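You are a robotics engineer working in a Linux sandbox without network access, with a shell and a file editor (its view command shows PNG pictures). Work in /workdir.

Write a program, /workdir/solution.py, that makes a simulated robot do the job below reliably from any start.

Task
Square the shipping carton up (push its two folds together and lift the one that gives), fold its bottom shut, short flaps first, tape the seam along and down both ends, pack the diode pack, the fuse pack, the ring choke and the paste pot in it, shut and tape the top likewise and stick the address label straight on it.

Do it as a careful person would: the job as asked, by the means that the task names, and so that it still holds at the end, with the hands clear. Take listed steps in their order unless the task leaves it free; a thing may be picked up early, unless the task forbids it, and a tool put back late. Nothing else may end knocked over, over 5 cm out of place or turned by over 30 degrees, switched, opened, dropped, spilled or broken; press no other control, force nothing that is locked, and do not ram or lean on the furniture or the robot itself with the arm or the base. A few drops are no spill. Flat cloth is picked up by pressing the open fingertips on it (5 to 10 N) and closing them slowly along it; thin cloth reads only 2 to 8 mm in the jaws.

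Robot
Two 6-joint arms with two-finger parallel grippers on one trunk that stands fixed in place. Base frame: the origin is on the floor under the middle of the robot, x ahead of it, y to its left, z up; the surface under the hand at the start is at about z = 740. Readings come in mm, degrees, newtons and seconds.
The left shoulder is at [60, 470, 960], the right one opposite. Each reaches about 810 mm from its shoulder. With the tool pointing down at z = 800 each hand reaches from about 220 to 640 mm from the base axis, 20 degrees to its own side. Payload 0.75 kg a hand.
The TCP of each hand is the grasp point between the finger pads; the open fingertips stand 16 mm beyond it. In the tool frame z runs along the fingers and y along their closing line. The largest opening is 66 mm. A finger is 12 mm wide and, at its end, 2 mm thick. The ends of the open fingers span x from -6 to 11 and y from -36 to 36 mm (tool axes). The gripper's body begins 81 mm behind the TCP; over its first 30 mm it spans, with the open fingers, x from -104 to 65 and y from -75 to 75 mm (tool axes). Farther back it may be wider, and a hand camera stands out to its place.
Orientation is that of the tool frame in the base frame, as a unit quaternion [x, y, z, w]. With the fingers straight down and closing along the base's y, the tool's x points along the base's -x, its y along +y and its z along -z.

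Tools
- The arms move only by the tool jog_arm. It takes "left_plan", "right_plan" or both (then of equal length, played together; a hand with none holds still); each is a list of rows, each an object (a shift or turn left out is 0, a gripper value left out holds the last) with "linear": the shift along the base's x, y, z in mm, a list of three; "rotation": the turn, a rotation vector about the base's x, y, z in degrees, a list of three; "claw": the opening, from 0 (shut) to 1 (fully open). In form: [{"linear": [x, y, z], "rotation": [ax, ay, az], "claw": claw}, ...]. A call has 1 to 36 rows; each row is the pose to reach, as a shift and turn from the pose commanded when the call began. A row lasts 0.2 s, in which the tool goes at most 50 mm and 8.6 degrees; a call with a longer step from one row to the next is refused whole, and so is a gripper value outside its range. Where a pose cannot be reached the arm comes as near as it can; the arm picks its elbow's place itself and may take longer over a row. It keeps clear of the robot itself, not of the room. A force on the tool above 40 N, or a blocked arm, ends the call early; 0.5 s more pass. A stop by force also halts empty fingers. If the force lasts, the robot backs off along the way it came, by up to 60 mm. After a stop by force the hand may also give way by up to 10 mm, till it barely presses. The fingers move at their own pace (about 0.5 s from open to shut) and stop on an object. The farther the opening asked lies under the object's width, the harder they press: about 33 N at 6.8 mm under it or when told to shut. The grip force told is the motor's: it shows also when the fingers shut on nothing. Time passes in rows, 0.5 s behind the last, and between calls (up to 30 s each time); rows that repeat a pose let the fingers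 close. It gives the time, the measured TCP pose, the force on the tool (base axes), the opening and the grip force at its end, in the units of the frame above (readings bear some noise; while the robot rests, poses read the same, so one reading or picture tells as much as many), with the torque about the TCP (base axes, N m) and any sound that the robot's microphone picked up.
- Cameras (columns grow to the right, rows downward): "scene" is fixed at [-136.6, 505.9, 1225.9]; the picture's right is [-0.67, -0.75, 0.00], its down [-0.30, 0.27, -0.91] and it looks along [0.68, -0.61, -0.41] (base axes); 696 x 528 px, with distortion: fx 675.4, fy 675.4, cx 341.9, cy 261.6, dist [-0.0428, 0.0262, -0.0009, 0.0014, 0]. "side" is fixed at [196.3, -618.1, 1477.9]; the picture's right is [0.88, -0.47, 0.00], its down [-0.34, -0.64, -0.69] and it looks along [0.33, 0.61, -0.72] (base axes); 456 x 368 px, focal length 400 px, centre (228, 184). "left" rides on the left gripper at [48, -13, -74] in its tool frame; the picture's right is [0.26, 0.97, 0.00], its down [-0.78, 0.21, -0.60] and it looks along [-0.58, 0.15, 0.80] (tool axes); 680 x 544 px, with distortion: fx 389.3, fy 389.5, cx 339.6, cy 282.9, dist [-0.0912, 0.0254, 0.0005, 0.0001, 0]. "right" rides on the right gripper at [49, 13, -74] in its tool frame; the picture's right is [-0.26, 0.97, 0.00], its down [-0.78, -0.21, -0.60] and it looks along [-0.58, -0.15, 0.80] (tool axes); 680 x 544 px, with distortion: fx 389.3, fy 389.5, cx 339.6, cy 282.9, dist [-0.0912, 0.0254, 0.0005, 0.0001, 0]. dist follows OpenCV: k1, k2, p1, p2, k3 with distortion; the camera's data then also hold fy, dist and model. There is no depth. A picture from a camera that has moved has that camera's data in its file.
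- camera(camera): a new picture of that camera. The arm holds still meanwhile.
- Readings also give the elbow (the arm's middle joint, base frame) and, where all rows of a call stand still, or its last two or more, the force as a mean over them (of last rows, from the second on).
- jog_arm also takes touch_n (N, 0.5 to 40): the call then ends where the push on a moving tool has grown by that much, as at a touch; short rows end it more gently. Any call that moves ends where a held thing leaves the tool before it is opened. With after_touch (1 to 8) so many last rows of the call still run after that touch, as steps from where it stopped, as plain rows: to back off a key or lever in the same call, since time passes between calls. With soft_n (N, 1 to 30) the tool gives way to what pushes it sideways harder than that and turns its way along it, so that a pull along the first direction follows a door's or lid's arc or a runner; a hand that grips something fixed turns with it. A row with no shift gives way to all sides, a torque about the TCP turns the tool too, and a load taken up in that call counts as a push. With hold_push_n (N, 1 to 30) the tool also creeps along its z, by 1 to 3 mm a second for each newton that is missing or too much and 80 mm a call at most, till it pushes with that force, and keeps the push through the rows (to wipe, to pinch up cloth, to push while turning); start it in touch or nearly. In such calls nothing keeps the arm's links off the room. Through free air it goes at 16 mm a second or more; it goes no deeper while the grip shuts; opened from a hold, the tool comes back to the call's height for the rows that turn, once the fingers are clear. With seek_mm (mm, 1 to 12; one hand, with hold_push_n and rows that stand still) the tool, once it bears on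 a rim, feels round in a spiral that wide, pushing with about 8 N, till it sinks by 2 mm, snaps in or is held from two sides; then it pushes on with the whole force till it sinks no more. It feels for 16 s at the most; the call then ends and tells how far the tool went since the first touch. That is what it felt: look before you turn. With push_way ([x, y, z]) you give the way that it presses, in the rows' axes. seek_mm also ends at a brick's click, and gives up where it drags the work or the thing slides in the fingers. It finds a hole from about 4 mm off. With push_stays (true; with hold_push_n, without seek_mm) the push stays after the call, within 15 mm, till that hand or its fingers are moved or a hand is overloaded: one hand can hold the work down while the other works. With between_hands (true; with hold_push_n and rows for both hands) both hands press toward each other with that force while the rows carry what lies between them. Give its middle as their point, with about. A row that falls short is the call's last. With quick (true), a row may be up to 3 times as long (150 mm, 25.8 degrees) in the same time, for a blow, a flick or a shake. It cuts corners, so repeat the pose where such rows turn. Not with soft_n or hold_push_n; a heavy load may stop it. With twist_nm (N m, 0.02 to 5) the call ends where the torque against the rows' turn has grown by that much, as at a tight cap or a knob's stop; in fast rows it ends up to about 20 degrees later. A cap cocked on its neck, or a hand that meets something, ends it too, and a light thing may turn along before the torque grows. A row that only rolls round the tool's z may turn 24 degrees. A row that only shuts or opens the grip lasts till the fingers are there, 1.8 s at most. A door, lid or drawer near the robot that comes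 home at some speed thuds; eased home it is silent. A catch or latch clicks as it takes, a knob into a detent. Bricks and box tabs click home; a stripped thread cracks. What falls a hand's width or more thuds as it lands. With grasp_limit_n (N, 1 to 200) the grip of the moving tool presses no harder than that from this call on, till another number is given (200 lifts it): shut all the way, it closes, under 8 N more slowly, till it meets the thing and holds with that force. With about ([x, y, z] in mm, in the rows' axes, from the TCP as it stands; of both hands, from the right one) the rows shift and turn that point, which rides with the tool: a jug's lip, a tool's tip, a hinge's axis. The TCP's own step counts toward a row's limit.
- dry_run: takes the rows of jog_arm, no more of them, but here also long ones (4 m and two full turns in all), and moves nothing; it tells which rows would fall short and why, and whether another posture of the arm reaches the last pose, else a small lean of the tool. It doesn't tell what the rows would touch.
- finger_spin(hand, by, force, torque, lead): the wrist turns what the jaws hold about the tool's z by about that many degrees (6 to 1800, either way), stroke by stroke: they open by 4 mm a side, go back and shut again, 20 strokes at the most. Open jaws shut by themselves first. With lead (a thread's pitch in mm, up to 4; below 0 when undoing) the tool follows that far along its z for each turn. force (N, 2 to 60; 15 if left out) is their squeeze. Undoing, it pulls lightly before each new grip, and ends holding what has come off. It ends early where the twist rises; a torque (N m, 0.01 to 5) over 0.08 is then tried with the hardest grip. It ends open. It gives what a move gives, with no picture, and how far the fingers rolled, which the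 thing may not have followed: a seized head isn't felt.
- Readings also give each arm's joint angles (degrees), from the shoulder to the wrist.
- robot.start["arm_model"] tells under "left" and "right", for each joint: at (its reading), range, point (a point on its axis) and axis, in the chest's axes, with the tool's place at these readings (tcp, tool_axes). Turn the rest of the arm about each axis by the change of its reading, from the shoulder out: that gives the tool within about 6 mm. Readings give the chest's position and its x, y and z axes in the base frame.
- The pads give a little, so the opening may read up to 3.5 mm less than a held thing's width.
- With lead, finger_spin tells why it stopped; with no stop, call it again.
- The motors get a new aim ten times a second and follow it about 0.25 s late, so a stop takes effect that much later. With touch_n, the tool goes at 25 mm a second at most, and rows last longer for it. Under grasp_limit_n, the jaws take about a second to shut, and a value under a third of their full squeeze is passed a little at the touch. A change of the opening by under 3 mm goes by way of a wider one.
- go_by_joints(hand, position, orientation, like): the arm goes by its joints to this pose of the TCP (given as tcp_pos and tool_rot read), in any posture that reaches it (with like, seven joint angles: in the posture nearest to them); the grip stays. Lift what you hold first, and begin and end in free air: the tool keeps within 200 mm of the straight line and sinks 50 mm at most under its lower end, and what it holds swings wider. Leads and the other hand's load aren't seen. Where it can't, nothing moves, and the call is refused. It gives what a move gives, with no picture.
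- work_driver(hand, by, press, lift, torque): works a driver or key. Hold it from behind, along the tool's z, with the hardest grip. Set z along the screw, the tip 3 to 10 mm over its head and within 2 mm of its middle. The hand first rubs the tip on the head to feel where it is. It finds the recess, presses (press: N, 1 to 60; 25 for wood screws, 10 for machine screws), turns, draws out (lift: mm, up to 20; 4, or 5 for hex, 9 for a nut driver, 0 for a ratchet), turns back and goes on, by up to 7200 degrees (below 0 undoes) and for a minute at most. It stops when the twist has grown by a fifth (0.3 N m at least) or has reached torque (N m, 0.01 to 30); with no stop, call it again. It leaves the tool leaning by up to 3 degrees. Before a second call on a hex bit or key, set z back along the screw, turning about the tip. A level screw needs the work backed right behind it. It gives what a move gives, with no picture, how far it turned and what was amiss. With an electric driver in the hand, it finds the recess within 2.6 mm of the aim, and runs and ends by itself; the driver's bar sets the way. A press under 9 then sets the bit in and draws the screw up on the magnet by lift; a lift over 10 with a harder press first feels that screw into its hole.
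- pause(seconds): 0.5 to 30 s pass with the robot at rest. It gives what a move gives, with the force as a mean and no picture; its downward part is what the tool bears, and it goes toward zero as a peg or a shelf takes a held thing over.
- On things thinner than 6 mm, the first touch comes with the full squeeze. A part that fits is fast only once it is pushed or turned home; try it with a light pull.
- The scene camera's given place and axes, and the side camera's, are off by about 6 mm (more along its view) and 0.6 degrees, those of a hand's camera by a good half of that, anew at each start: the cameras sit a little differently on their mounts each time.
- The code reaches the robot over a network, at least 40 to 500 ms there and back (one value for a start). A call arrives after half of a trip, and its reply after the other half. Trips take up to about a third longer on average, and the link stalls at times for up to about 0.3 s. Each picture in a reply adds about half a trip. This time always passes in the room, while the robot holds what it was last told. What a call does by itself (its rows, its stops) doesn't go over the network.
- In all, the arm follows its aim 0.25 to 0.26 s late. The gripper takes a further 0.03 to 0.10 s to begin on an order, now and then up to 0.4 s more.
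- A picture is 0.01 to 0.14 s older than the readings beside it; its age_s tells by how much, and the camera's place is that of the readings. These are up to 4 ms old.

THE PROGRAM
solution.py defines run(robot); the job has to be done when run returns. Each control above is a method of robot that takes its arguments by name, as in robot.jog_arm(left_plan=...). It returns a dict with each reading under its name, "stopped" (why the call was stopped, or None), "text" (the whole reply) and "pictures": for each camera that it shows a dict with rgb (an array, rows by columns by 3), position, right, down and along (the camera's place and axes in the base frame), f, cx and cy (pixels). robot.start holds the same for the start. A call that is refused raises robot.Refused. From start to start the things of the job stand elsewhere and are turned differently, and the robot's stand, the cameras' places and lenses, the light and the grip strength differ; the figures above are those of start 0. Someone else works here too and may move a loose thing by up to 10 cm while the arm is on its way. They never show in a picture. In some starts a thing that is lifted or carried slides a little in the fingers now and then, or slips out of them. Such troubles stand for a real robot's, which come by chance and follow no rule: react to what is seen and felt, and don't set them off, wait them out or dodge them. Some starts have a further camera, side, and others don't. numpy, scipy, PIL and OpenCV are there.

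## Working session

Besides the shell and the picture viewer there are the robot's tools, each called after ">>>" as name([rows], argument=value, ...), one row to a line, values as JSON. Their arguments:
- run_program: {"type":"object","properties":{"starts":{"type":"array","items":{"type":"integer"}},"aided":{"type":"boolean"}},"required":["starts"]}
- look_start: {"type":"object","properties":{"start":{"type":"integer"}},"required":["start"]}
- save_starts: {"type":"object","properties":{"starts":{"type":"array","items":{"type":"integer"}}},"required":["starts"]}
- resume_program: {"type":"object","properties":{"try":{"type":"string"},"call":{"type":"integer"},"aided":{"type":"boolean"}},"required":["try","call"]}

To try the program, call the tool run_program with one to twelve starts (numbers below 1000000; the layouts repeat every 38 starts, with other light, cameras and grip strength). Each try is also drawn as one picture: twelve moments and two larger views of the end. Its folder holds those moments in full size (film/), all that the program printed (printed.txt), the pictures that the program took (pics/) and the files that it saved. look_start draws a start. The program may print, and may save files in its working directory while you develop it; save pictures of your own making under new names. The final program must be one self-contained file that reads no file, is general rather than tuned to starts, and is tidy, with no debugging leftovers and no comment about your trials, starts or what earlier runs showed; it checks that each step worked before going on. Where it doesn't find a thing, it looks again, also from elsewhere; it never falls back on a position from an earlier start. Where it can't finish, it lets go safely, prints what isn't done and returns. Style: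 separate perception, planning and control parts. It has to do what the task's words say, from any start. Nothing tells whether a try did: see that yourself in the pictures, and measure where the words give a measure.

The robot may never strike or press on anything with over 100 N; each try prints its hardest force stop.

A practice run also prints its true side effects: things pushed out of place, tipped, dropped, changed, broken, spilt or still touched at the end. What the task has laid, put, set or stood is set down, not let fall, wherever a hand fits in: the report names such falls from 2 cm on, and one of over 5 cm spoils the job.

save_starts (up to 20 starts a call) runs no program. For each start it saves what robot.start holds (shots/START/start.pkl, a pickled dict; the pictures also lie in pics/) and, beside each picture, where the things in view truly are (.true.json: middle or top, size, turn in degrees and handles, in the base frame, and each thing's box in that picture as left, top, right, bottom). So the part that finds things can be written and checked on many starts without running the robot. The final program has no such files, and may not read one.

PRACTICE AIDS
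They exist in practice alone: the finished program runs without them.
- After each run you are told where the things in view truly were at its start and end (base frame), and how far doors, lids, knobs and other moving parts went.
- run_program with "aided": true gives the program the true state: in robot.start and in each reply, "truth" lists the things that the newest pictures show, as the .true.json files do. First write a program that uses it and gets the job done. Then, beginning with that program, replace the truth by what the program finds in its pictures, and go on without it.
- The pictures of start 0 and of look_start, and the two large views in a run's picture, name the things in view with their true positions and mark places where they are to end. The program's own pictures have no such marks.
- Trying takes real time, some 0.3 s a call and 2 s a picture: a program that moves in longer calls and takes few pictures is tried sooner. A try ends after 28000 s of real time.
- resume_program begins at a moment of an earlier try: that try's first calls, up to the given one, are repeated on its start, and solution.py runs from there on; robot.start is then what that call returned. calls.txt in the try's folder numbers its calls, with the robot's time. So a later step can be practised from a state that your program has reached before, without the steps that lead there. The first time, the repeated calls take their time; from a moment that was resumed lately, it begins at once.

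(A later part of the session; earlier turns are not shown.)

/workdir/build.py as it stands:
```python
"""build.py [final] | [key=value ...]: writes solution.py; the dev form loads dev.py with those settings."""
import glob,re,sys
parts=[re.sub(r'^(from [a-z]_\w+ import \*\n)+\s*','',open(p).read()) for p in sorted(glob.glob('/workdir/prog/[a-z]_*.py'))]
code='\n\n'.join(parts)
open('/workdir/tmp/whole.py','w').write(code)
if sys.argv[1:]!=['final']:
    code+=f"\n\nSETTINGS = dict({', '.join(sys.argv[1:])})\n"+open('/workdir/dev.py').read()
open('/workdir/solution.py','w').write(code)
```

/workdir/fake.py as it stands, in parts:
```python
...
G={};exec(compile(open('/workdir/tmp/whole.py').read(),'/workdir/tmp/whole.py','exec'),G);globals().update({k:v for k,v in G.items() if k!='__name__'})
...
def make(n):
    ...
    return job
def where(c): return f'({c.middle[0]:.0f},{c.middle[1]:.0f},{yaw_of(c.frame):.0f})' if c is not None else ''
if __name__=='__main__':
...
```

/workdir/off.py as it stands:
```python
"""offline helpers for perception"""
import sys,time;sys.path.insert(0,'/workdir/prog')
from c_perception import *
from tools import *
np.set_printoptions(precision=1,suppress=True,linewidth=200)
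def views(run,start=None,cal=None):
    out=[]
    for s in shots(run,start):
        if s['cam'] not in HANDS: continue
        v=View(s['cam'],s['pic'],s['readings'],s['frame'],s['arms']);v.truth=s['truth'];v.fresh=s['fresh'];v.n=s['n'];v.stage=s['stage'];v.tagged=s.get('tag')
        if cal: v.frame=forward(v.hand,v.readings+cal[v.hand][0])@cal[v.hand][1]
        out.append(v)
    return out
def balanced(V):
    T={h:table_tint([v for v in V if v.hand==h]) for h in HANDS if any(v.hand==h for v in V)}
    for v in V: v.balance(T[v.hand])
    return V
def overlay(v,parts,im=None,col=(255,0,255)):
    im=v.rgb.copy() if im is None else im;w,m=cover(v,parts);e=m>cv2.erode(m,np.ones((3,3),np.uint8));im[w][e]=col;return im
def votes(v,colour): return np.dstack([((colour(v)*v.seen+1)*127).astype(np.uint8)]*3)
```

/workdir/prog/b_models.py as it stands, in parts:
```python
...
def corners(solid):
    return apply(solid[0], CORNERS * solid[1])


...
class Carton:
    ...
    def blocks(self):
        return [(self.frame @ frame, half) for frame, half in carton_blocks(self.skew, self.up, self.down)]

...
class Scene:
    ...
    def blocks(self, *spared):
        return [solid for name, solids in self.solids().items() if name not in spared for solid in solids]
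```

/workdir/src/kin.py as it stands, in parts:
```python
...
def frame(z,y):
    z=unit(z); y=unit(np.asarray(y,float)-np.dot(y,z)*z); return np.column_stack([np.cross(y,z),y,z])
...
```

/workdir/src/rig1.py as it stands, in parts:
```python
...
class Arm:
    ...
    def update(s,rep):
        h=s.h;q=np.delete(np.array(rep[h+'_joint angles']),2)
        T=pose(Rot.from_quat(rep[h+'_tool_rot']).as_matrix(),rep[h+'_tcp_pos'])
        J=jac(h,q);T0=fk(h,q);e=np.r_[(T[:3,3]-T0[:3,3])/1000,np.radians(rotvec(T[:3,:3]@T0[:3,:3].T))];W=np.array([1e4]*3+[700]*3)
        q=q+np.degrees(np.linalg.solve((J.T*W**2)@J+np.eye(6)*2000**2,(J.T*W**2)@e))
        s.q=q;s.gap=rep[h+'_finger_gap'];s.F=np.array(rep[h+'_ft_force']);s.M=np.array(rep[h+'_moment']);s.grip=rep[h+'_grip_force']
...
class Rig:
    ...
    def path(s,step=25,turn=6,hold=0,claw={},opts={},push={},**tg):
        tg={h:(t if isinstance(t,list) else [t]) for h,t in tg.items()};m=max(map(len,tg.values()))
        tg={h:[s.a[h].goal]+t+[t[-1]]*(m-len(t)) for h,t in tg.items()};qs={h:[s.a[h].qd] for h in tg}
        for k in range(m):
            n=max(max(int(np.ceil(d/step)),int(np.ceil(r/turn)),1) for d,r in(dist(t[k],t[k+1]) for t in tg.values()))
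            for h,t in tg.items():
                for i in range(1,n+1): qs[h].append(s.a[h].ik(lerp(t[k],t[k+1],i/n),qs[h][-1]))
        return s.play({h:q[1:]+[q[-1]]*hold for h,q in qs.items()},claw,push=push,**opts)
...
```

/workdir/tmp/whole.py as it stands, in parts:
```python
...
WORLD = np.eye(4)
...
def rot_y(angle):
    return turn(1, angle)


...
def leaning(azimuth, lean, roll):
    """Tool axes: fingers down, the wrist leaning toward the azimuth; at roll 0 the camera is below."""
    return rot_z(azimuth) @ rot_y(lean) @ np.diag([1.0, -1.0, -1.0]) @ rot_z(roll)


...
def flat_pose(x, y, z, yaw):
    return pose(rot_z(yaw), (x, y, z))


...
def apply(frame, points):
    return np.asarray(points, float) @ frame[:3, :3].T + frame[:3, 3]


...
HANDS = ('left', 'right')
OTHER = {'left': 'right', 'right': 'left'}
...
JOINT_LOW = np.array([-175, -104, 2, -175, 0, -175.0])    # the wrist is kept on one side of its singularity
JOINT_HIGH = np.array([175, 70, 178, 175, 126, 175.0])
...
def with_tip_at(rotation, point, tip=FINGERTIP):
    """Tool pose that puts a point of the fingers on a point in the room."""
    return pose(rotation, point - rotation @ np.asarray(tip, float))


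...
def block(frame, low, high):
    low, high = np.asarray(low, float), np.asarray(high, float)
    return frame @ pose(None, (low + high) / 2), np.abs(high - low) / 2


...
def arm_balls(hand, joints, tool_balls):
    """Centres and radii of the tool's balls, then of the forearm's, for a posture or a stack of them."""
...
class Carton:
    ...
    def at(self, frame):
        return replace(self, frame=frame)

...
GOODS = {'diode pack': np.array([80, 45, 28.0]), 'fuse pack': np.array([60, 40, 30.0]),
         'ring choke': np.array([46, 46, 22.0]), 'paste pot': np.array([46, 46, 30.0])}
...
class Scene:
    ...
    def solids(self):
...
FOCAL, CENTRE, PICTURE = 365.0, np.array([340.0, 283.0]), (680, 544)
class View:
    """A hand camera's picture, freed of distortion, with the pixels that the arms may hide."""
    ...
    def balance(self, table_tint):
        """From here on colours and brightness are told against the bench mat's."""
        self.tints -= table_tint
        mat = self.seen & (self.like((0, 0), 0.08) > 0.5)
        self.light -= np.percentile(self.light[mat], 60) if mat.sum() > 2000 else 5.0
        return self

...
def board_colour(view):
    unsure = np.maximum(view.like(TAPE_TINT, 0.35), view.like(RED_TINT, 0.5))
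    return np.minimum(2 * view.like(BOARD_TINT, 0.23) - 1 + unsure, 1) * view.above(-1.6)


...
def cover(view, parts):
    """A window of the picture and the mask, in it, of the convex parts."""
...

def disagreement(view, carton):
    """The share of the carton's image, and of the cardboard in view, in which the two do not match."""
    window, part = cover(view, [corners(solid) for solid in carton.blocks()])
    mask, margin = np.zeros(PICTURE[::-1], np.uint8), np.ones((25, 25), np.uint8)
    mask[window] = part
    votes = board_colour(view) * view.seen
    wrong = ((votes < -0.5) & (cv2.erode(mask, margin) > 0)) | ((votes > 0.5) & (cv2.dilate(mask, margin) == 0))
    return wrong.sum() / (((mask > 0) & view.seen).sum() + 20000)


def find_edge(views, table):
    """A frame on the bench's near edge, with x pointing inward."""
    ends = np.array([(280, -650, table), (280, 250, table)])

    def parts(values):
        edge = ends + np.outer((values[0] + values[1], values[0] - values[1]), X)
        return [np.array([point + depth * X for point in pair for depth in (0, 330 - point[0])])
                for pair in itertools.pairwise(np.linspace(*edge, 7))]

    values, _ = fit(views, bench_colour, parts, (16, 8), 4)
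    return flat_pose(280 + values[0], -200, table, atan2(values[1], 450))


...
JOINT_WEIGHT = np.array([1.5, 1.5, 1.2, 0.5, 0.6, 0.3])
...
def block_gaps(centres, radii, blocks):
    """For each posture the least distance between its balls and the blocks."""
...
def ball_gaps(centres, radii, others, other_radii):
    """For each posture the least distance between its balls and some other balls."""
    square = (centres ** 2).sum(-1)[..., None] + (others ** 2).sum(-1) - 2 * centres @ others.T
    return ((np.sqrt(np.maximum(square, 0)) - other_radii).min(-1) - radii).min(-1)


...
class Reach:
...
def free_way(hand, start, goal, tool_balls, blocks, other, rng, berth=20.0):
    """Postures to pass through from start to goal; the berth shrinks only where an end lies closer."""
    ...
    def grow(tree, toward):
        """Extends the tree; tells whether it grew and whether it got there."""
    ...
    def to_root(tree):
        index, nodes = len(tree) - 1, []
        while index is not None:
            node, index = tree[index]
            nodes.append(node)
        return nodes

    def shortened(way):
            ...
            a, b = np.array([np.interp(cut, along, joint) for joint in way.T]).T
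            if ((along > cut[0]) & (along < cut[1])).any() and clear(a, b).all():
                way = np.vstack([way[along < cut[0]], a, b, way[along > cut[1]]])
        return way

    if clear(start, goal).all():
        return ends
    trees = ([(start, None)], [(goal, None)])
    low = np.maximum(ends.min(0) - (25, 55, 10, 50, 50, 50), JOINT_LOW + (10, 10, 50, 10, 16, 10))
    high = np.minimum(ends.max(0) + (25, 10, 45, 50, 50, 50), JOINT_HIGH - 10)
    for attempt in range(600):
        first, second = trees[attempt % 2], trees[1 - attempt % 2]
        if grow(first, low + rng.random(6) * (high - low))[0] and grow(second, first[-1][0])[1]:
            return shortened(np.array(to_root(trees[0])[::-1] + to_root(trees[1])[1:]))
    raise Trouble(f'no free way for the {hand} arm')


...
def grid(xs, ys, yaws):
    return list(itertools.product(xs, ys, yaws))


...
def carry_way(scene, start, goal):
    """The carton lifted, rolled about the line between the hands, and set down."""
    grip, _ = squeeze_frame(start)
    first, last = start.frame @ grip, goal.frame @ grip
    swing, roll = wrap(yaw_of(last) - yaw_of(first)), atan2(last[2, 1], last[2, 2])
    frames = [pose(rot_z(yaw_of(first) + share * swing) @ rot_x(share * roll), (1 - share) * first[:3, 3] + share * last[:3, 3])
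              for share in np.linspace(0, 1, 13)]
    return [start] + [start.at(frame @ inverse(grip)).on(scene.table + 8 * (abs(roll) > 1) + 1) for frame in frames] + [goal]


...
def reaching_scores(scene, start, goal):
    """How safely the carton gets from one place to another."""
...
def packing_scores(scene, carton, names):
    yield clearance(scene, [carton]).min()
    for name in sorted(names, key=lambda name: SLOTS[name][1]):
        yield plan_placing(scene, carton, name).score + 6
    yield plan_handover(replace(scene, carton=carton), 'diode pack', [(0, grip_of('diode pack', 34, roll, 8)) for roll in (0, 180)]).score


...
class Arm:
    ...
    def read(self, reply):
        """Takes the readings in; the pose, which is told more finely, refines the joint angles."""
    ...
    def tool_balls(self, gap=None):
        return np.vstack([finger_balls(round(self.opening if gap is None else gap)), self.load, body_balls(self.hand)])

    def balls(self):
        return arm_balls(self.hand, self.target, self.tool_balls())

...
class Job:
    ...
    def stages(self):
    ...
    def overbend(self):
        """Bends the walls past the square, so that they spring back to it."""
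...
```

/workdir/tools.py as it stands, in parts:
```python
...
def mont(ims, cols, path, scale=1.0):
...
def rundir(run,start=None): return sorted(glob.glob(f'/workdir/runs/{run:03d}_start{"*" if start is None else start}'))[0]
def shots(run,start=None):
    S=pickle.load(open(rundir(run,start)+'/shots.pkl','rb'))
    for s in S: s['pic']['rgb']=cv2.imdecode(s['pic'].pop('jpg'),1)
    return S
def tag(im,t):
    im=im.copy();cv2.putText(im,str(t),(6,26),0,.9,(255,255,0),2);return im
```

```bash
cd /workdir; awk '$1>=109 && $1<=126' runs/051_start27/trace.txt | cut -c1-200; echo; awk '$1>=99 && $1<=116' runs/051_start9/trace.txt | cut -c1-200; echo;  awk '$1>=89 && $1<=118' runs/051_start0/trace.txt | cut -c1-200; cat > sv.py <<'E'
"""sv.py run start first last [scale]: the pictures of those calls with the believed carton drawn in"""
from off import *
import b_models
def rich(x):
    if isinstance(x,tuple) and len(x)==3 and isinstance(x[0],str) and x[0]=='@':
        o=object.__new__(getattr(b_models,x[1])); vars(o).update({k:rich(v) for k,v in x[2].items()}); return o
    if isinstance(x,dict): return {k:rich(v) for k,v in x.items()}
    return x
def load(run,start,a=0,b=1e9):
    out=[]
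    for s in pickle.load(open(rundir(run,start)+'/shots.pkl','rb')):
        if a<=s['n']<=b:
            s['pic']['rgb']=cv2.imdecode(s['pic'].pop('jpg'),1)
            v=View(s['cam'],s['pic'],s['readings'],s['frame'],s['arms']);v.truth=s['truth'];v.n=s['n'];v.stage=s['stage'];v.tag=s['tag'];v.scene=rich(pickle.loads(s['scene']));v.fresh=s['fresh']
            if s['tint'] is not None: v.balance(s['tint'])
            out.append(v)
    return out
def drawn(v,c=None):
    im=v.rgb.copy();c=c or v.scene.carton
    if c is not None: overlay(v,[corners(b) for b in c.blocks()],im)
    return tag(im,f'{v.n} {v.tag[-28:]}')
if __name__=='__main__':
    a=sys.argv[1:];V=load(*map(int,a[:4]));mont([drawn(v) for v in V],min(len(V),3),'tmp/a.png',float(a[4]) if len(a)>4 else .6)
E
python sv.py 51 27 109 128
```

```text
110 t311 stand_up>_w>carry>approach>travel |l [452  9 835] e[3 0 0] F[-8 6 3] g0 lw=92 c[ 425 -133  742]y-101t0
111 t318 stand_up>_w>carry>approach>travel |r [384 -283 823] e[1 0 -2] F[-1 -1 6] g52 lw=92 c[ 425 -133  742]y-101t0
113 t319 stand_up>_w>carry>approach>move |l [444 -14 814] e[-2 -1 1] F[-10 10  4] g0 |r [402 -261 810] e[2 0 -2] F[-4 -1 4] g52 lw=92 c[ 425 -133  742]y-101t0
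114 t320 stand_up>_w>carry>approach>settle |l [445 -13 812] e[-1 -1 -1] F[-4 4 2] g0 |r [398 -261 815] e[-2 0 2] F[4 0 -9] g52 lw=92 c[ 425 -133  742]y-101t0
115 t321 stand_up>_w>carry>approach>settle |r [400 -260 812] e[1 1 -1] F[-4 1 5] g52 lw=92 c[ 425 -133  742]y-101t0
116 t322 stand_up>_w>carry>move |l [444 -32 814] e[2 0 1] F[-12 11  3] g0 |r [403 -241 812] e[0 0 -1] F[-5 -2 4] g52 lw=90 c[ 425 -133  742]y-101t0
117 t324 stand_up>_w>carry>stay |l [444 -32 814] e[2 0 1] F[-8 14 2] g0 |r [403 -240 811] e[0 1 -2] F[-3 -4 4] g52 lw=90 c[ 426 -134  742]y-101t0
118 t326 stand_up>_w>carry>move |l [432 -29 863] e[-2 0 -7] F[15 -7 -6] g0 |r [410 -239 872] e[2 2 2] F[0 -4 -7] g52 lw=85 c[ 390 -128  800]y-94t27
119 t328 stand_up>_w>carry>move |l [425 -27 881] e[-1 0 -4] F[14 -7 -4] g0 |r [413 -238 885] e[0 2 0] F[-7 -6 1] g52 lw=85 c[ 366 -125  827]y-90t46
120 t331 stand_up>_w>carry>move |l [423 -24 868] e[5 1 4] F[6 2 6] g0 |r [418 -236 867] e[0 2 3] F[-10 -7  6] g52 lw=87 c[ 365 -127  823]y-88t50
121 t332 stand_up>_w>carry>move |l [418 -26 854] e[0 -1 1] F[2 4 3] g0 |r [418 -237 854] e[0 2 1] F[-7 -6 3] g52 ftf=2 lw=75 c[ 386 -118  799]y-84t28
122 t334 stand_up>_w>carry>move |l [420 -4 851] e[2 1 -4] F[10 -11 -6] g0 |r [417 -257 856] e[-1 1 1] F[9 2 -7] g52 lw=78 c[ 412 -102  742]y-82t0
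123 t335 stand_up>_w>carry>leave>move |l [420 17 871] e[2 1 -5] F[9 -8 -5] g0 |r [431 -283 868] e[0 0 1] F[0 0 -5] g52 lw=78 c[ 412 -102  742]y-82t0
124 t339 stand_up>see>see_carton>look>travel |l [329  4 1057] e[2 1 -1] F[-4 13 -6] g66 bw=102 rw=78 c[ 412 -102  742]y-82t0
126 t347 stand_up>see>see_carton>look>travel |r [307 -240 1065] e[1 -1 1] F[6 5 3] g66 lw=78 c[ 412 -102  742]y-82t0

100 t248 stand_up>_w>carry>approach>travel |l [465 103 838] e[-1 0 0] F[-8 5 4] g0 lw=92 c[481 -41 742]y-87t0
102 t257 stand_up>_w>carry>approach>travel |r [465 -195 823] e[-1 1 -1] F[-7 -2 4] g52 lw=92 c[481 -41 742]y-87t0
104 t259 stand_up>_w>carry>approach>move |l [466 82 816] e[-1 0 0] F[-8 5 4] g0 |r [479 -170 815] e[-1 1 -1] F[-6 -2 4] g52 lw=92 c[481 -41 742]y-87t0
105 t260 stand_up>_w>carry>move |l [470 64 816] e[1 2 0] F[-9 7 4] g0 |r [479 -152 815] e[1 -1 -1] F[-7 -4 5] g52 lw=90 c[482 -41 742]y-87t0
106 t261 stand_up>_w>carry>stay |r [480 -151 815] e[2 0 -1] F[-4 -7 4] g52 |l [471 63 816] e[2 1 0] F[-7 11 4] g0 lw=90 c[483 -40 742]y-87t0
107 t264 stand_up>_w>carry>move |l [468 64 869] e[0 2 -4] F[0 5 -8] g0 |r [478 -150 871] e[0 0 -2] F[1 -4 -6] g52 lw=87 c[449 -42 798]y-86t27
108 t266 stand_up>_w>carry>move |l [468 64 885] e[0 2 -4] F[-1 5 -6] g0 |r [479 -150 887] e[0 1 -1] F[-9 -9 0] g52 lw=85 c[426 -41 829]y-84t48
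109 t268 stand_up>_w>carry>move |l [467 62 868] e[-1 0 1] F[1 5 4] g0 |r [480 -151 868] e[1 -1 1] F[-11 -9  2] g52 lw=84 c[405 -43 857]y-83t84
110 t270 stand_up>_w>carry>move |l [467 61 856] e[-1 -1 0] F[4 4 5] g0 |r [481 -151 858] e[3 -1 3] F[2 -6 3] g52 lw=84 c[406 -45 856]y-82t90
111 t271 stand_up>_w>carry>move |l [468 83 856] e[0 1 -2] F[12 -7 -5] g0 |r [479 -171 856] e[-1 0 -2] F[12 5 -7] g52 lw=84 c[403 -44 856]y-82t90
112 t272 stand_up>_w>carry>leave>move |l [468 103 878] e[1 0 -1] F[11 -6 -5] g0 |r [489 -195 871] e[-1 0 -2] F[0 1 -6] g52 lw=84 c[403 -44 856]y-82t90
113 t276 stand_up>see>see_carton>look>travel |l [378  79 1060] e[1 1 0] F[0 0 -6] g66 bw=96 rw=84 c[403 -44 856]y-82t90
115 t284 stand_up>see>see_carton>look>travel |r [363 -160 1062] e[1 1 -1] F[8 7 1] g66 lw=84 c[403 -44 856]y-82t90

90 t226 overbend>approach>travel |l [332 -25 775] e[-2 1 1] F[-3 8 4] g0 lw=21 c[466 -68 742]y-88t0
91 t229 overbend>approach>travel |r [463 -340 797] e[-1 0 -3] F[-6 -1 3] g0 lw=21 c[466 -68 742]y-88t0
93 t234 recover>see>see_carton>look>travel |l [381  3 968] e[-1 -3 -8] F[1 -2 -5] g66 lw=21 c[466 -68 742]y-88t0
95 t238 recover>see>see_carton>look>travel |r [354 -229 969] e[3 -2 -2] F[7 6 0] g66 lw=21 c[466 -68 742]y-88t0
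98 t248 overbend>approach>travel |l [332 -23 769] e[-2 1 -3] F[0 -2 3] g0 lw=21 c[466 -68 742]y-88t0
99 t250 overbend>approach>travel |r [463 -339 796] e[1 1 -4] F[-6 -1 3] g0 lw=21 c[466 -68 742]y-88t0
102 t261 recover>see>see_carton>look>travel |l [381  8 964] e[ 0  2 -11] F[1 -2 -6] g66 lw=21 c[466 -68 742]y-88t0
104 t264 recover>see>see_carton>look>travel |r [351 -229 971] e[0 -3 0] F[6 6 0] g66 lw=21 c[466 -68 742]y-88t0
107 t275 overbend>approach>travel |l [335 -23 766] e[0 2 -5] F[1 -1 3] g0 lw=21 c[466 -68 742]y-88t0
108 t277 overbend>approach>travel |r [465 -339 799] e[2 1 -1] F[-7 -2 3] g0 lw=21 c[466 -68 742]y-88t0
109 t279 overbend>approach>move |l [359 -34 748] e[-1 1 -2] F[-5 8 6] g0 |r [461 -328 763] e[-1 1 -4] F[-1 -1 4] g0 lw=20 c[468 -69 742]y-89t0
110 t280 overbend>approach>settle |l [359 -35 748] e[-1 0 -2] F[-2 4 -1] g0 |r [462 -328 768] e[-1 1 2] F[8 1 -6] g0 lw=20 c[468 -69 742]y-89t0
111 t281 overbend>approach>settle |l [361 -35 751] e[1 0 1] F[0 2 -3] g0 |r [463 -330 768] e[1 -1 2] F[1 0 3] g0 lw=20 c[470 -69 742]y-90t0
112 t282 overbend>approach>settle |l [359 -36 749] e[-1 -1 -1] F[2 -9 -8] g0 |r [463 -329 765] e[0 -1 -2] F[-10 -2  3] g0 lw=20 c[470 -69 742]y-90t0
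113 t284 overbend>move |l [360 -36 743] e[0 -1 -2] F[-1 4 11] g0 |r [463 -313 764] e[1 1 0] F[-7 -2 4] g0 lw=20 c[470 -69 742]y-90t0
114 t291 overbend>move |r [458 -79 840] e[7 -4 2] F[-7 -8 3] g0 bw=47 rw=133 c[471 -68 742]y-89t0
115 t292 overbend>move |r [461 -71 837] e[11 -7 9] F[-9 -12 12] g0 bw=45 rw=135 c[474 -63 742]y-88t0
117 t308 overbend>move |r [462 -268 855] e[2 -1 -2] F[9 3 -2] g0 lw=92 c[475 -62 742]y-87t0
118 t309 overbend>leave>move |l [326 -20 771] e[-1 2 -2] F[ 3 -10 -8] g0 |r [463 -282 899] e[3 -1 0] F[1 1 -6] g0 lw=92 c[475 -62 742]y-87t0
```

View /workdir/tmp/a.png

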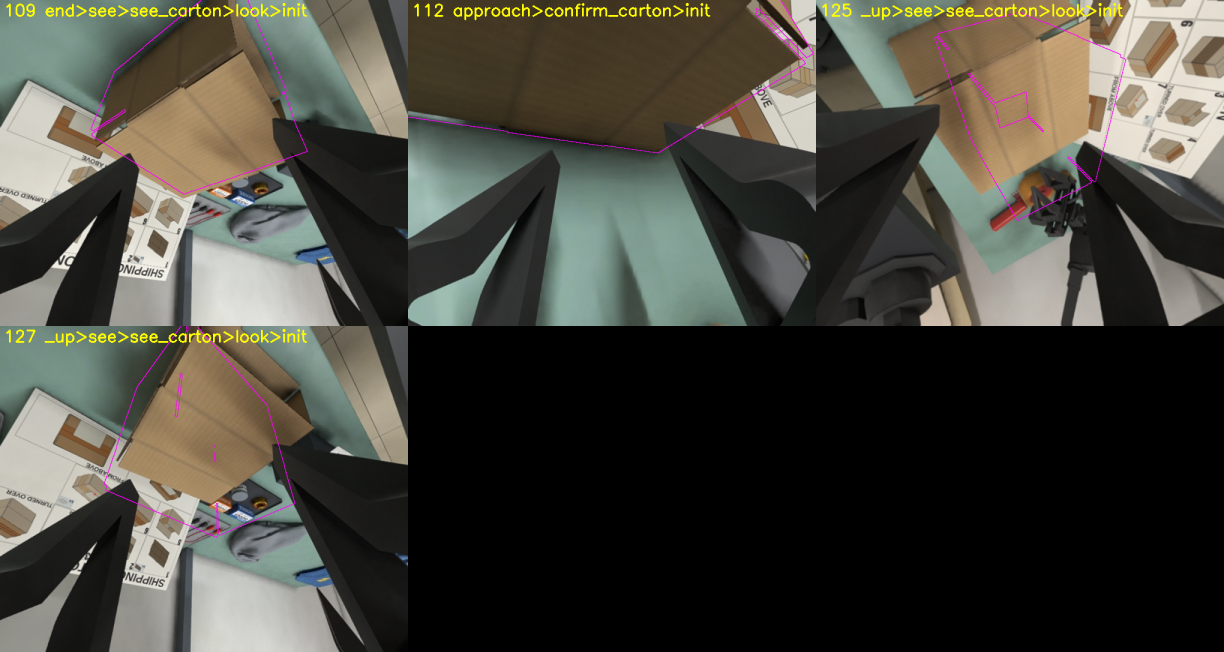

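```bash
cd /workdir; cat > tmp/c.py <<'E'
import sys;sys.path.insert(0,'/workdir')
from sv import *
ims=[]
for n in (0,9,27):
    for v in load(51,n,50,130):
        if 'confirm_carton' in v.tag:
            d=disagreement(v,v.scene.carton);print(n,v.n,v.tag,round(d,3));ims.append(np.vstack([drawn(v),votes(v,board_colour)]))
mont(ims[:12],6,'tmp/a.png',.35)
E
python tmp/c.py
```

```text
0 55 open_carton>bring>_w>drag>approach>confirm_carton>init 0.009
0 68 open_carton>approach>confirm_carton>init 0.022
0 92 overbend>approach>confirm_carton>init 0.143
0 100 overbend>approach>confirm_carton>init 0.138
9 63 open_carton>approach>confirm_carton>init 0.008
9 88 overbend>approach>confirm_carton>init 0.023
9 103 stand_up>_w>carry>approach>confirm_carton>init 0.057
9 119 fold_short_flaps>approach>confirm_carton>init 0.034
27 55 open_carton>bring>_w>drag>approach>confirm_carton>init 0.02
27 70 open_carton>approach>confirm_carton>init 0.018
27 95 overbend>approach>confirm_carton>init 0.01
27 112 stand_up>_w>carry>approach>confirm_carton>init 0.021
```

View /workdir/tmp/a.png

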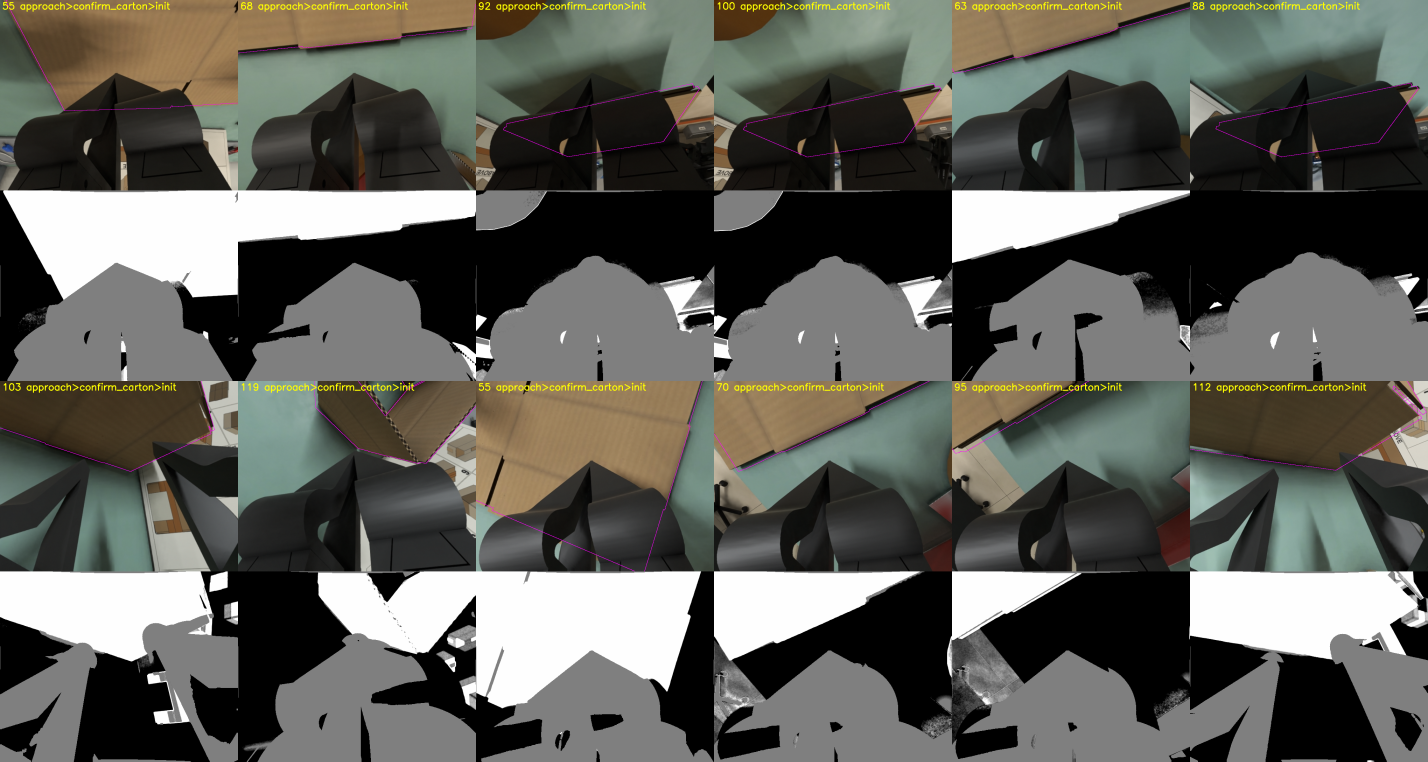

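```bash
cd /workdir; python - <<'E'
s=open('fake.py').read()
s=s.replace("def where(c)","""def rich(x):
    if isinstance(x,tuple) and len(x)==3 and isinstance(x[0],str) and x[0]=='@':
        o=object.__new__(G[x[1]]); vars(o).update({k:rich(v) for k,v in x[2].items()}); return o
    if isinstance(x,dict): return {k:rich(v) for k,v in x.items()}
    if isinstance(x,list): return [rich(v) for v in x]
    return x
def resumed(run,n,k):
    job=make(n%38);was=rich(pickle.load(open(f'/workdir/runs/{run:03d}_start{n}/states.pkl','rb'))[k][1]);vars(job.scene).update(vars(was.scene))
    for h in HANDS: vars(job.rig[h]).update(vars(was.rig[h]))
    vars(job.eyes).update(vars(was.eyes)); vars(job).update({k:v for k,v in vars(was).items() if k not in('rig','scene','eyes')});return job
def gaps(job,h):
    a=job.rig[h];c,r=arm_balls(h,a.target,a.tool_balls());o=job.rig[OTHER[h]].balls()
    return a.target.round(),{k:round(float(block_gaps(c,r,v))) for k,v in job.scene.solids().items() if block_gaps(c,r,v)<40},round(float(ball_gaps(c,r,*o)))
def where(c)""")
open('fake.py','w').write(s)
E
cat > tmp/t.py <<'E'
import sys;sys.path.insert(0,'/workdir')
from fake import *
job=resumed(51,0,3)
try: job.overbend()
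except Trouble as e: print(e)
print(gaps(job,'left'),gaps(job,'right'))
s=job.scene;print(s.edge[:3,3],s.feeder[:3,3],s.table)
job=resumed(51,0,3);job.eyes.see_carton=lambda **k:0;job.overbend();print(gaps(job,'left'),gaps(job,'right'))
a=job.rig['left'];c,r=arm_balls('left',a.target,a.tool_balls(66));print({k:round(float(block_gaps(c,r,v))) for k,v in job.scene.solids().items() if block_gaps(c,r,v)<40})
E
python tmp/t.py
```

```text
(array([ 52.,  17.,  74.,  -0.,  71., -15.]), {}, 100) (array([ 45.,  -0.,  98.,  -0.,  64., -15.]), {}, 100)
[ 284.  -200.   737.4] [368.  218.8 737.4] 739.7511280201718
(array([ 76.,  43.,  96., -86.,  39., 125.]), {'table': 34, 'stand': 27, 'carton': 37}, 274) (array([ 17.,  18.,  96.,  21.,  63., -85.]), {}, 274)
{'table': 34, 'stand': 27, 'carton': 22}
```

```bash
cd /workdir; python - <<'E'
import re
def sub(f,a,b,c=1):
    s=open('prog/'+f).read(); assert s.count(a)>=1,(f,a); open('prog/'+f,'w').write(s.replace(a,b,c))
open('ed.py','w').write('''def sub(f,a,b):
    import glob
    f=glob.glob(f'/workdir/prog/{f}*.py')[0];s=open(f).read(); assert s.count(a)==1,(f,s.count(a),a); open(f,'w').write(s.replace(a,b))
def between(f,a,b,new):
    """replaces from the text a up to (not including) the text b"""
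    import glob
    f=glob.glob(f'/workdir/prog/{f}*.py')[0];s=open(f).read(); assert s.count(a)==1,(f,s.count(a),a); i=s.index(a); j=s.index(b,i+1) if b else len(s); open(f,'w').write(s[:i]+new+s[j:])
''')
from ed import sub,between
sub('d_s',"scene.table + 8 * (abs(roll) > 1) + 1","scene.table + (22 if abs(roll) > 1 else 6)")
between('c_',"def disagreement","def find_edge",'''def disagreement(view, carton):
    """The share of the carton's image that shows something else, or cardboard that reaches out of that image."""
    window, part = cover(view, [corners(solid) for solid in carton.blocks()])
    mask, margin = np.zeros(PICTURE[::-1], np.uint8), np.ones((25, 25), np.uint8)
    mask[window] = part
    votes = board_colour(view) * view.seen
    _, patches = cv2.connectedComponents(cv2.morphologyEx((votes > 0.5).astype(np.uint8), cv2.MORPH_OPEN, margin[:11, :11]))
    own = np.isin(patches, patches[(mask > 0) & (patches > 0)])
    wrong = ((votes < -0.5) & (cv2.erode(mask, margin) > 0)) | (own & (cv2.dilate(mask, margin) == 0))
    return wrong.sum() / (((mask > 0) & view.seen).sum() + 30000)


''')
sub('d_p',"""        if grow(first, low + rng.random(6) * (high - low))[0] and grow(second, first[-1][0])[1]:
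            return shortened(np.array(to_root(trees[0])[::-1] + to_root(trees[1])[1:]))
""","""        nearby = (first[rng.integers(len(first))][0] + rng.normal(0, 9, 6) / JOINT_WEIGHT).clip(low, high)
        if grow(first, nearby if attempt % 6 > 3 else low + rng.random(6) * (high - low))[0] and grow(second, first[-1][0])[1]:
            return shortened(np.array(to_root(trees[0])[::-1] + to_root(trees[1])[1:]))
    if berth > 6:
        return free_way(hand, start, goal, tool_balls, blocks, other, rng, berth / 2)
""")
sub('d_p',"for attempt in range(600):","for attempt in range(300):")
sub('d_p',"""    low = np.maximum(ends.min(0) - (25, 55, 10, 50, 50, 50), JOINT_LOW + (10, 10, 50, 10, 16, 10))
    high = np.minimum(ends.max(0) + (25, 10, 45, 50, 50, 50), JOINT_HIGH - 10)
""","""    low = np.maximum(ends.min(0) - (25, 55, 10, 50, 50, 50), np.minimum(JOINT_LOW + (10, 10, 50, 10, 16, 10), ends.min(0)))
    high = np.minimum(ends.max(0) + (25, 10, 45, 50, 50, 50), np.maximum(JOINT_HIGH - 10, ends.max(0)))
""")
E
python build.py final; cat > tmp/t.py <<'E'
import sys;sys.path.insert(0,'/workdir')
from fake import *
job=make(0)
for name,stage in job.stages()[:9]: stage()
s=job.scene
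pickle.dump({k:v for k,v in vars(s).items() if k!='carton'},open('tmp/s0.pkl','wb'))
print(where(s.carton))
for x,y,yaw in grid((400,460,520),(-160,-220,-280,-340),(0,-45,-90)):
    c=s.carton.at(flat_pose(x,y,s.carton.frame[2,3],yaw))
    print(x,y,yaw,np.array(list(packing_scores(s,c,list(GOODS)))).round(),np.array(list(reaching_scores(s,s.carton,c))).round())
E
python tmp/t.py
```

```text
(408,-122,0)
400 -160 0 [ 55.  -6.   7.   6.   7. -99.] [55. 20.]
400 -160 -45 [ 34. -11.  -6.   6.   7. -99.] [33. 20.]
400 -160 -90 [ 83.  -6.   7.   6.   7. -99.] [38. 20.]
400 -220 0 [55. -6.  7.  6.  7. 15.] [55. 20.]
400 -220 -45 [ 34. -10.   6.   6.   7.  11.] [33. 20.]
400 -220 -90 [ 72.  -6.   7.   6.   7. -99.] [38. 20.]
400 -280 0 [35. -6.  7.  6.  7. 15.] [35. 20.]
400 -280 -45 [ 9. -6.  7.  6.  7. 15.] [ 9. 20.]
400 -280 -90 [14. -6.  6.  6.  6. 15.] [14. 20.]
400 -340 0 [-5. -6.  7.  6.  7. 15.] [-5. 20.]
400 -340 -45 [-5. -6.  7.  6.  7. 15.] [-5. 20.]
400 -340 -90 [-5. -6. -5.  6. -5. 15.] [-5. 20.]
460 -160 0 [111.  -6.   7.   6.   7. -99.] [63. 20.]
460 -160 -45 [ 91.  -8.   6.   6.   7. -99.] [63. 20.]
460 -160 -90 [117.  -6.   7.   6.   7.   3.] [57. 20.]
460 -220 0 [87. -6.  7.  6.  7. 15.] [63. 20.]
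460 -220 -45 [50. -6.  6.  6.  7. 15.] [50. 20.]
460 -220 -90 [57. -6.  7.  6.  7. 15.] [57. 20.]
460 -280 0 [28. -6.  7.  6.  7. 15.] [28. 20.]
460 -280 -45 [-5. -6.  7.  6.  7. 15.] [-5. 20.]
460 -280 -90 [-5. -6.  6.  6.  6. 15.] [-5. 20.]
460 -340 0 [ -5. -12.   7.   6.   7.  15.] [-5. 20.]
460 -340 -45 [ -5. -14.   7.   6.   7.  15.] [-5. 20.]
460 -340 -90 [ -5.  -6.  -5. -12.   6.  15.] [-5. 20.]
520 -160 0 [54. -8. -6.  6.  7. 15.] [54. 19.]
520 -160 -45 [ 35. -14. -11.   6.   7.  15.] [35. 20.]
520 -160 -90 [ 81. -13.  -8.   6.   7.  15.] [63. 20.]
520 -220 0 [54. -6.  7.  6.  7. 15.] [54. 20.]
520 -220 -45 [35. -8. -5.  6.  7. 15.] [35. 20.]
520 -220 -90 [57. -6.  6.  6.  7. 15.] [57. 20.]
520 -280 0 [30. -6.  7.  6.  7. 15.] [30. 20.]
520 -280 -45 [-5. -6.  7.  6.  7. 15.] [-5. 20.]
520 -280 -90 [ 1. -6.  6.  6.  7. 15.] [ 1. 20.]
520 -340 0 [ -5. -12. -12.   6.   7.  15.] [-5. 20.]
520 -340 -45 [ -5. -14.   7.   6.   7.  15.] [-5. 20.]
520 -340 -90 [ -5. -14.  -5.   6.   7.  15.] [-5. 20.]
```

```bash
cd /workdir; cat > tmp/pk.py <<'E'
import sys;sys.path.insert(0,'/workdir/prog')
from d_stages import *
from scipy.optimize import differential_evolution as de
np.set_printoptions(precision=1,suppress=True,linewidth=200)
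def surf(lo,hi,d=5):
    ax=[np.linspace(a,b,int((b-a)/d)+2) for a,b in zip(lo,hi)];P=np.stack(np.meshgrid(*ax),-1).reshape(-1,3)
    return P[((P==lo)|(P==hi)).sum(1)>=1]
H={'rail':surf((-22,-75,-112),(22,75,-81)),'body':surf((-38,-30,-200),(28,30,-100)),'cam':surf((35,0,-98),(65,26,-72)),'block':surf((-105,-25,-137),(-50,25,-97))}
def dist(P,B):
    o=1e9
    for f,h in B:
        b=np.abs((P-f[:3,3])@f[:3,:3])-h;o=min(o,(np.linalg.norm(np.maximum(b,0),axis=1)+np.minimum(b.max(1),0)).min())
    return o
# flaps as thick walls, so that depth counts
B=[block(WORLD,(100,-200,-60),(200,200,112)),block(WORLD,(-200,-200,-60),(-100,200,112))]
def margins(tool):
    out={}
    for k,P in H.items():
        Q=apply(tool,P);top=Q[:,2]-115.5
        out[k+'_u']=np.maximum(100-np.abs(Q[:,0]),Q[:,2]-112).min()
        for s in(-1,1):
            out[k+'+-'[s<0]]=np.maximum(np.abs(s*Q[:,1]-71.75)-1.75,top).min() if k=='block' else np.maximum(70-s*Q[:,1],top).min()
    return out
def tool(u,w,z,lean,tilt,yaw=0): return with_tip_at(rot_y(-tilt)@leaning(90+yaw,lean,0),np.array([u,w,z-42]))
if __name__=='__main__':
  for u in (20,32,42):
    for z in (14,18,22,26,30):
        r=de(lambda v:-min(margins(tool(u,v[0],z,*v[1:])).values()),[(-52,-20),(10,40),(0,20),(-25,25)],popsize=8,maxiter=25,seed=0,polish=False)
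        m=margins(tool(u,r.x[0],z,*r.x[1:]));print(u,z,r.x,round(-r.fun,1),{k:round(v) for k,v in m.items() if v<12})
E
python tmp/pk.py
```

```text
20 14 [-50.3  11.2   0.8   0.2] 1.9 {'rail_u': 6, 'body-': 2, 'block-': 2}
20 18 [-46.2  30.6   1.3  -0.1] 4.1 {'rail_u': 7, 'body+': 4, 'cam+': 5, 'block-': 4}
20 22 [-46.8  30.    1.1   0.2] 6.0 {'rail_u': 7, 'body+': 6, 'cam+': 6, 'block-': 6}
20 26 [-48.2  29.8   2.4   0. ] 7.7 {'rail_u': 8, 'body+': 9, 'cam+': 8, 'block-': 8}
20 30 [-51.6  30.6   2.3   1.4] 9.6 {'rail_u': 10, 'body+': 11, 'cam+': 10, 'block-': 10}
32 14 [-46.5  31.    3.1   4.6] 0.3 {'rail_u': 1, 'body+': 0, 'cam+': 3, 'block-': 0}
32 18 [-45.8  30.5   5.7   3.4] 2.6 {'rail_u': 5, 'body+': 3, 'cam+': 3, 'block-': 3}
32 22 [-48.6  30.9   5.3   4.5] 4.6 {'rail_u': 5, 'body+': 5, 'cam+': 5, 'block-': 5}
32 26 [-50.6  31.4   5.8   6. ] 6.1 {'rail_u': 7, 'body+': 6, 'cam+': 6, 'block-': 6}
32 30 [-51.8  31.1   2.3  19.2] 7.4 {'rail_u': 10, 'body+': 7, 'cam+': 7, 'block-': 7}
42 14 [-44.3  30.   10.6   1.6] -0.3 {'rail_u': 0, 'body+': 0, 'cam+': 3, 'block-': 0}
42 18 [-43.   30.    1.4  24.2] 1.2 {'rail_u': 3, 'rail+': 9, 'body+': 2, 'cam+': 1, 'block-': 1}
42 22 [-46.7  30.5   4.3  19.8] 3.2 {'rail_u': 4, 'body+': 4, 'cam+': 3, 'block-': 3}
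42 26 [-49.8  31.3   3.8  22. ] 5.2 {'rail_u': 6, 'body+': 5, 'cam+': 6, 'block-': 5}
42 30 [-48.8  30.3   3.7  24.1] 6.8 {'rail_u': 7, 'body+': 8, 'cam+': 7, 'block-': 7}
```

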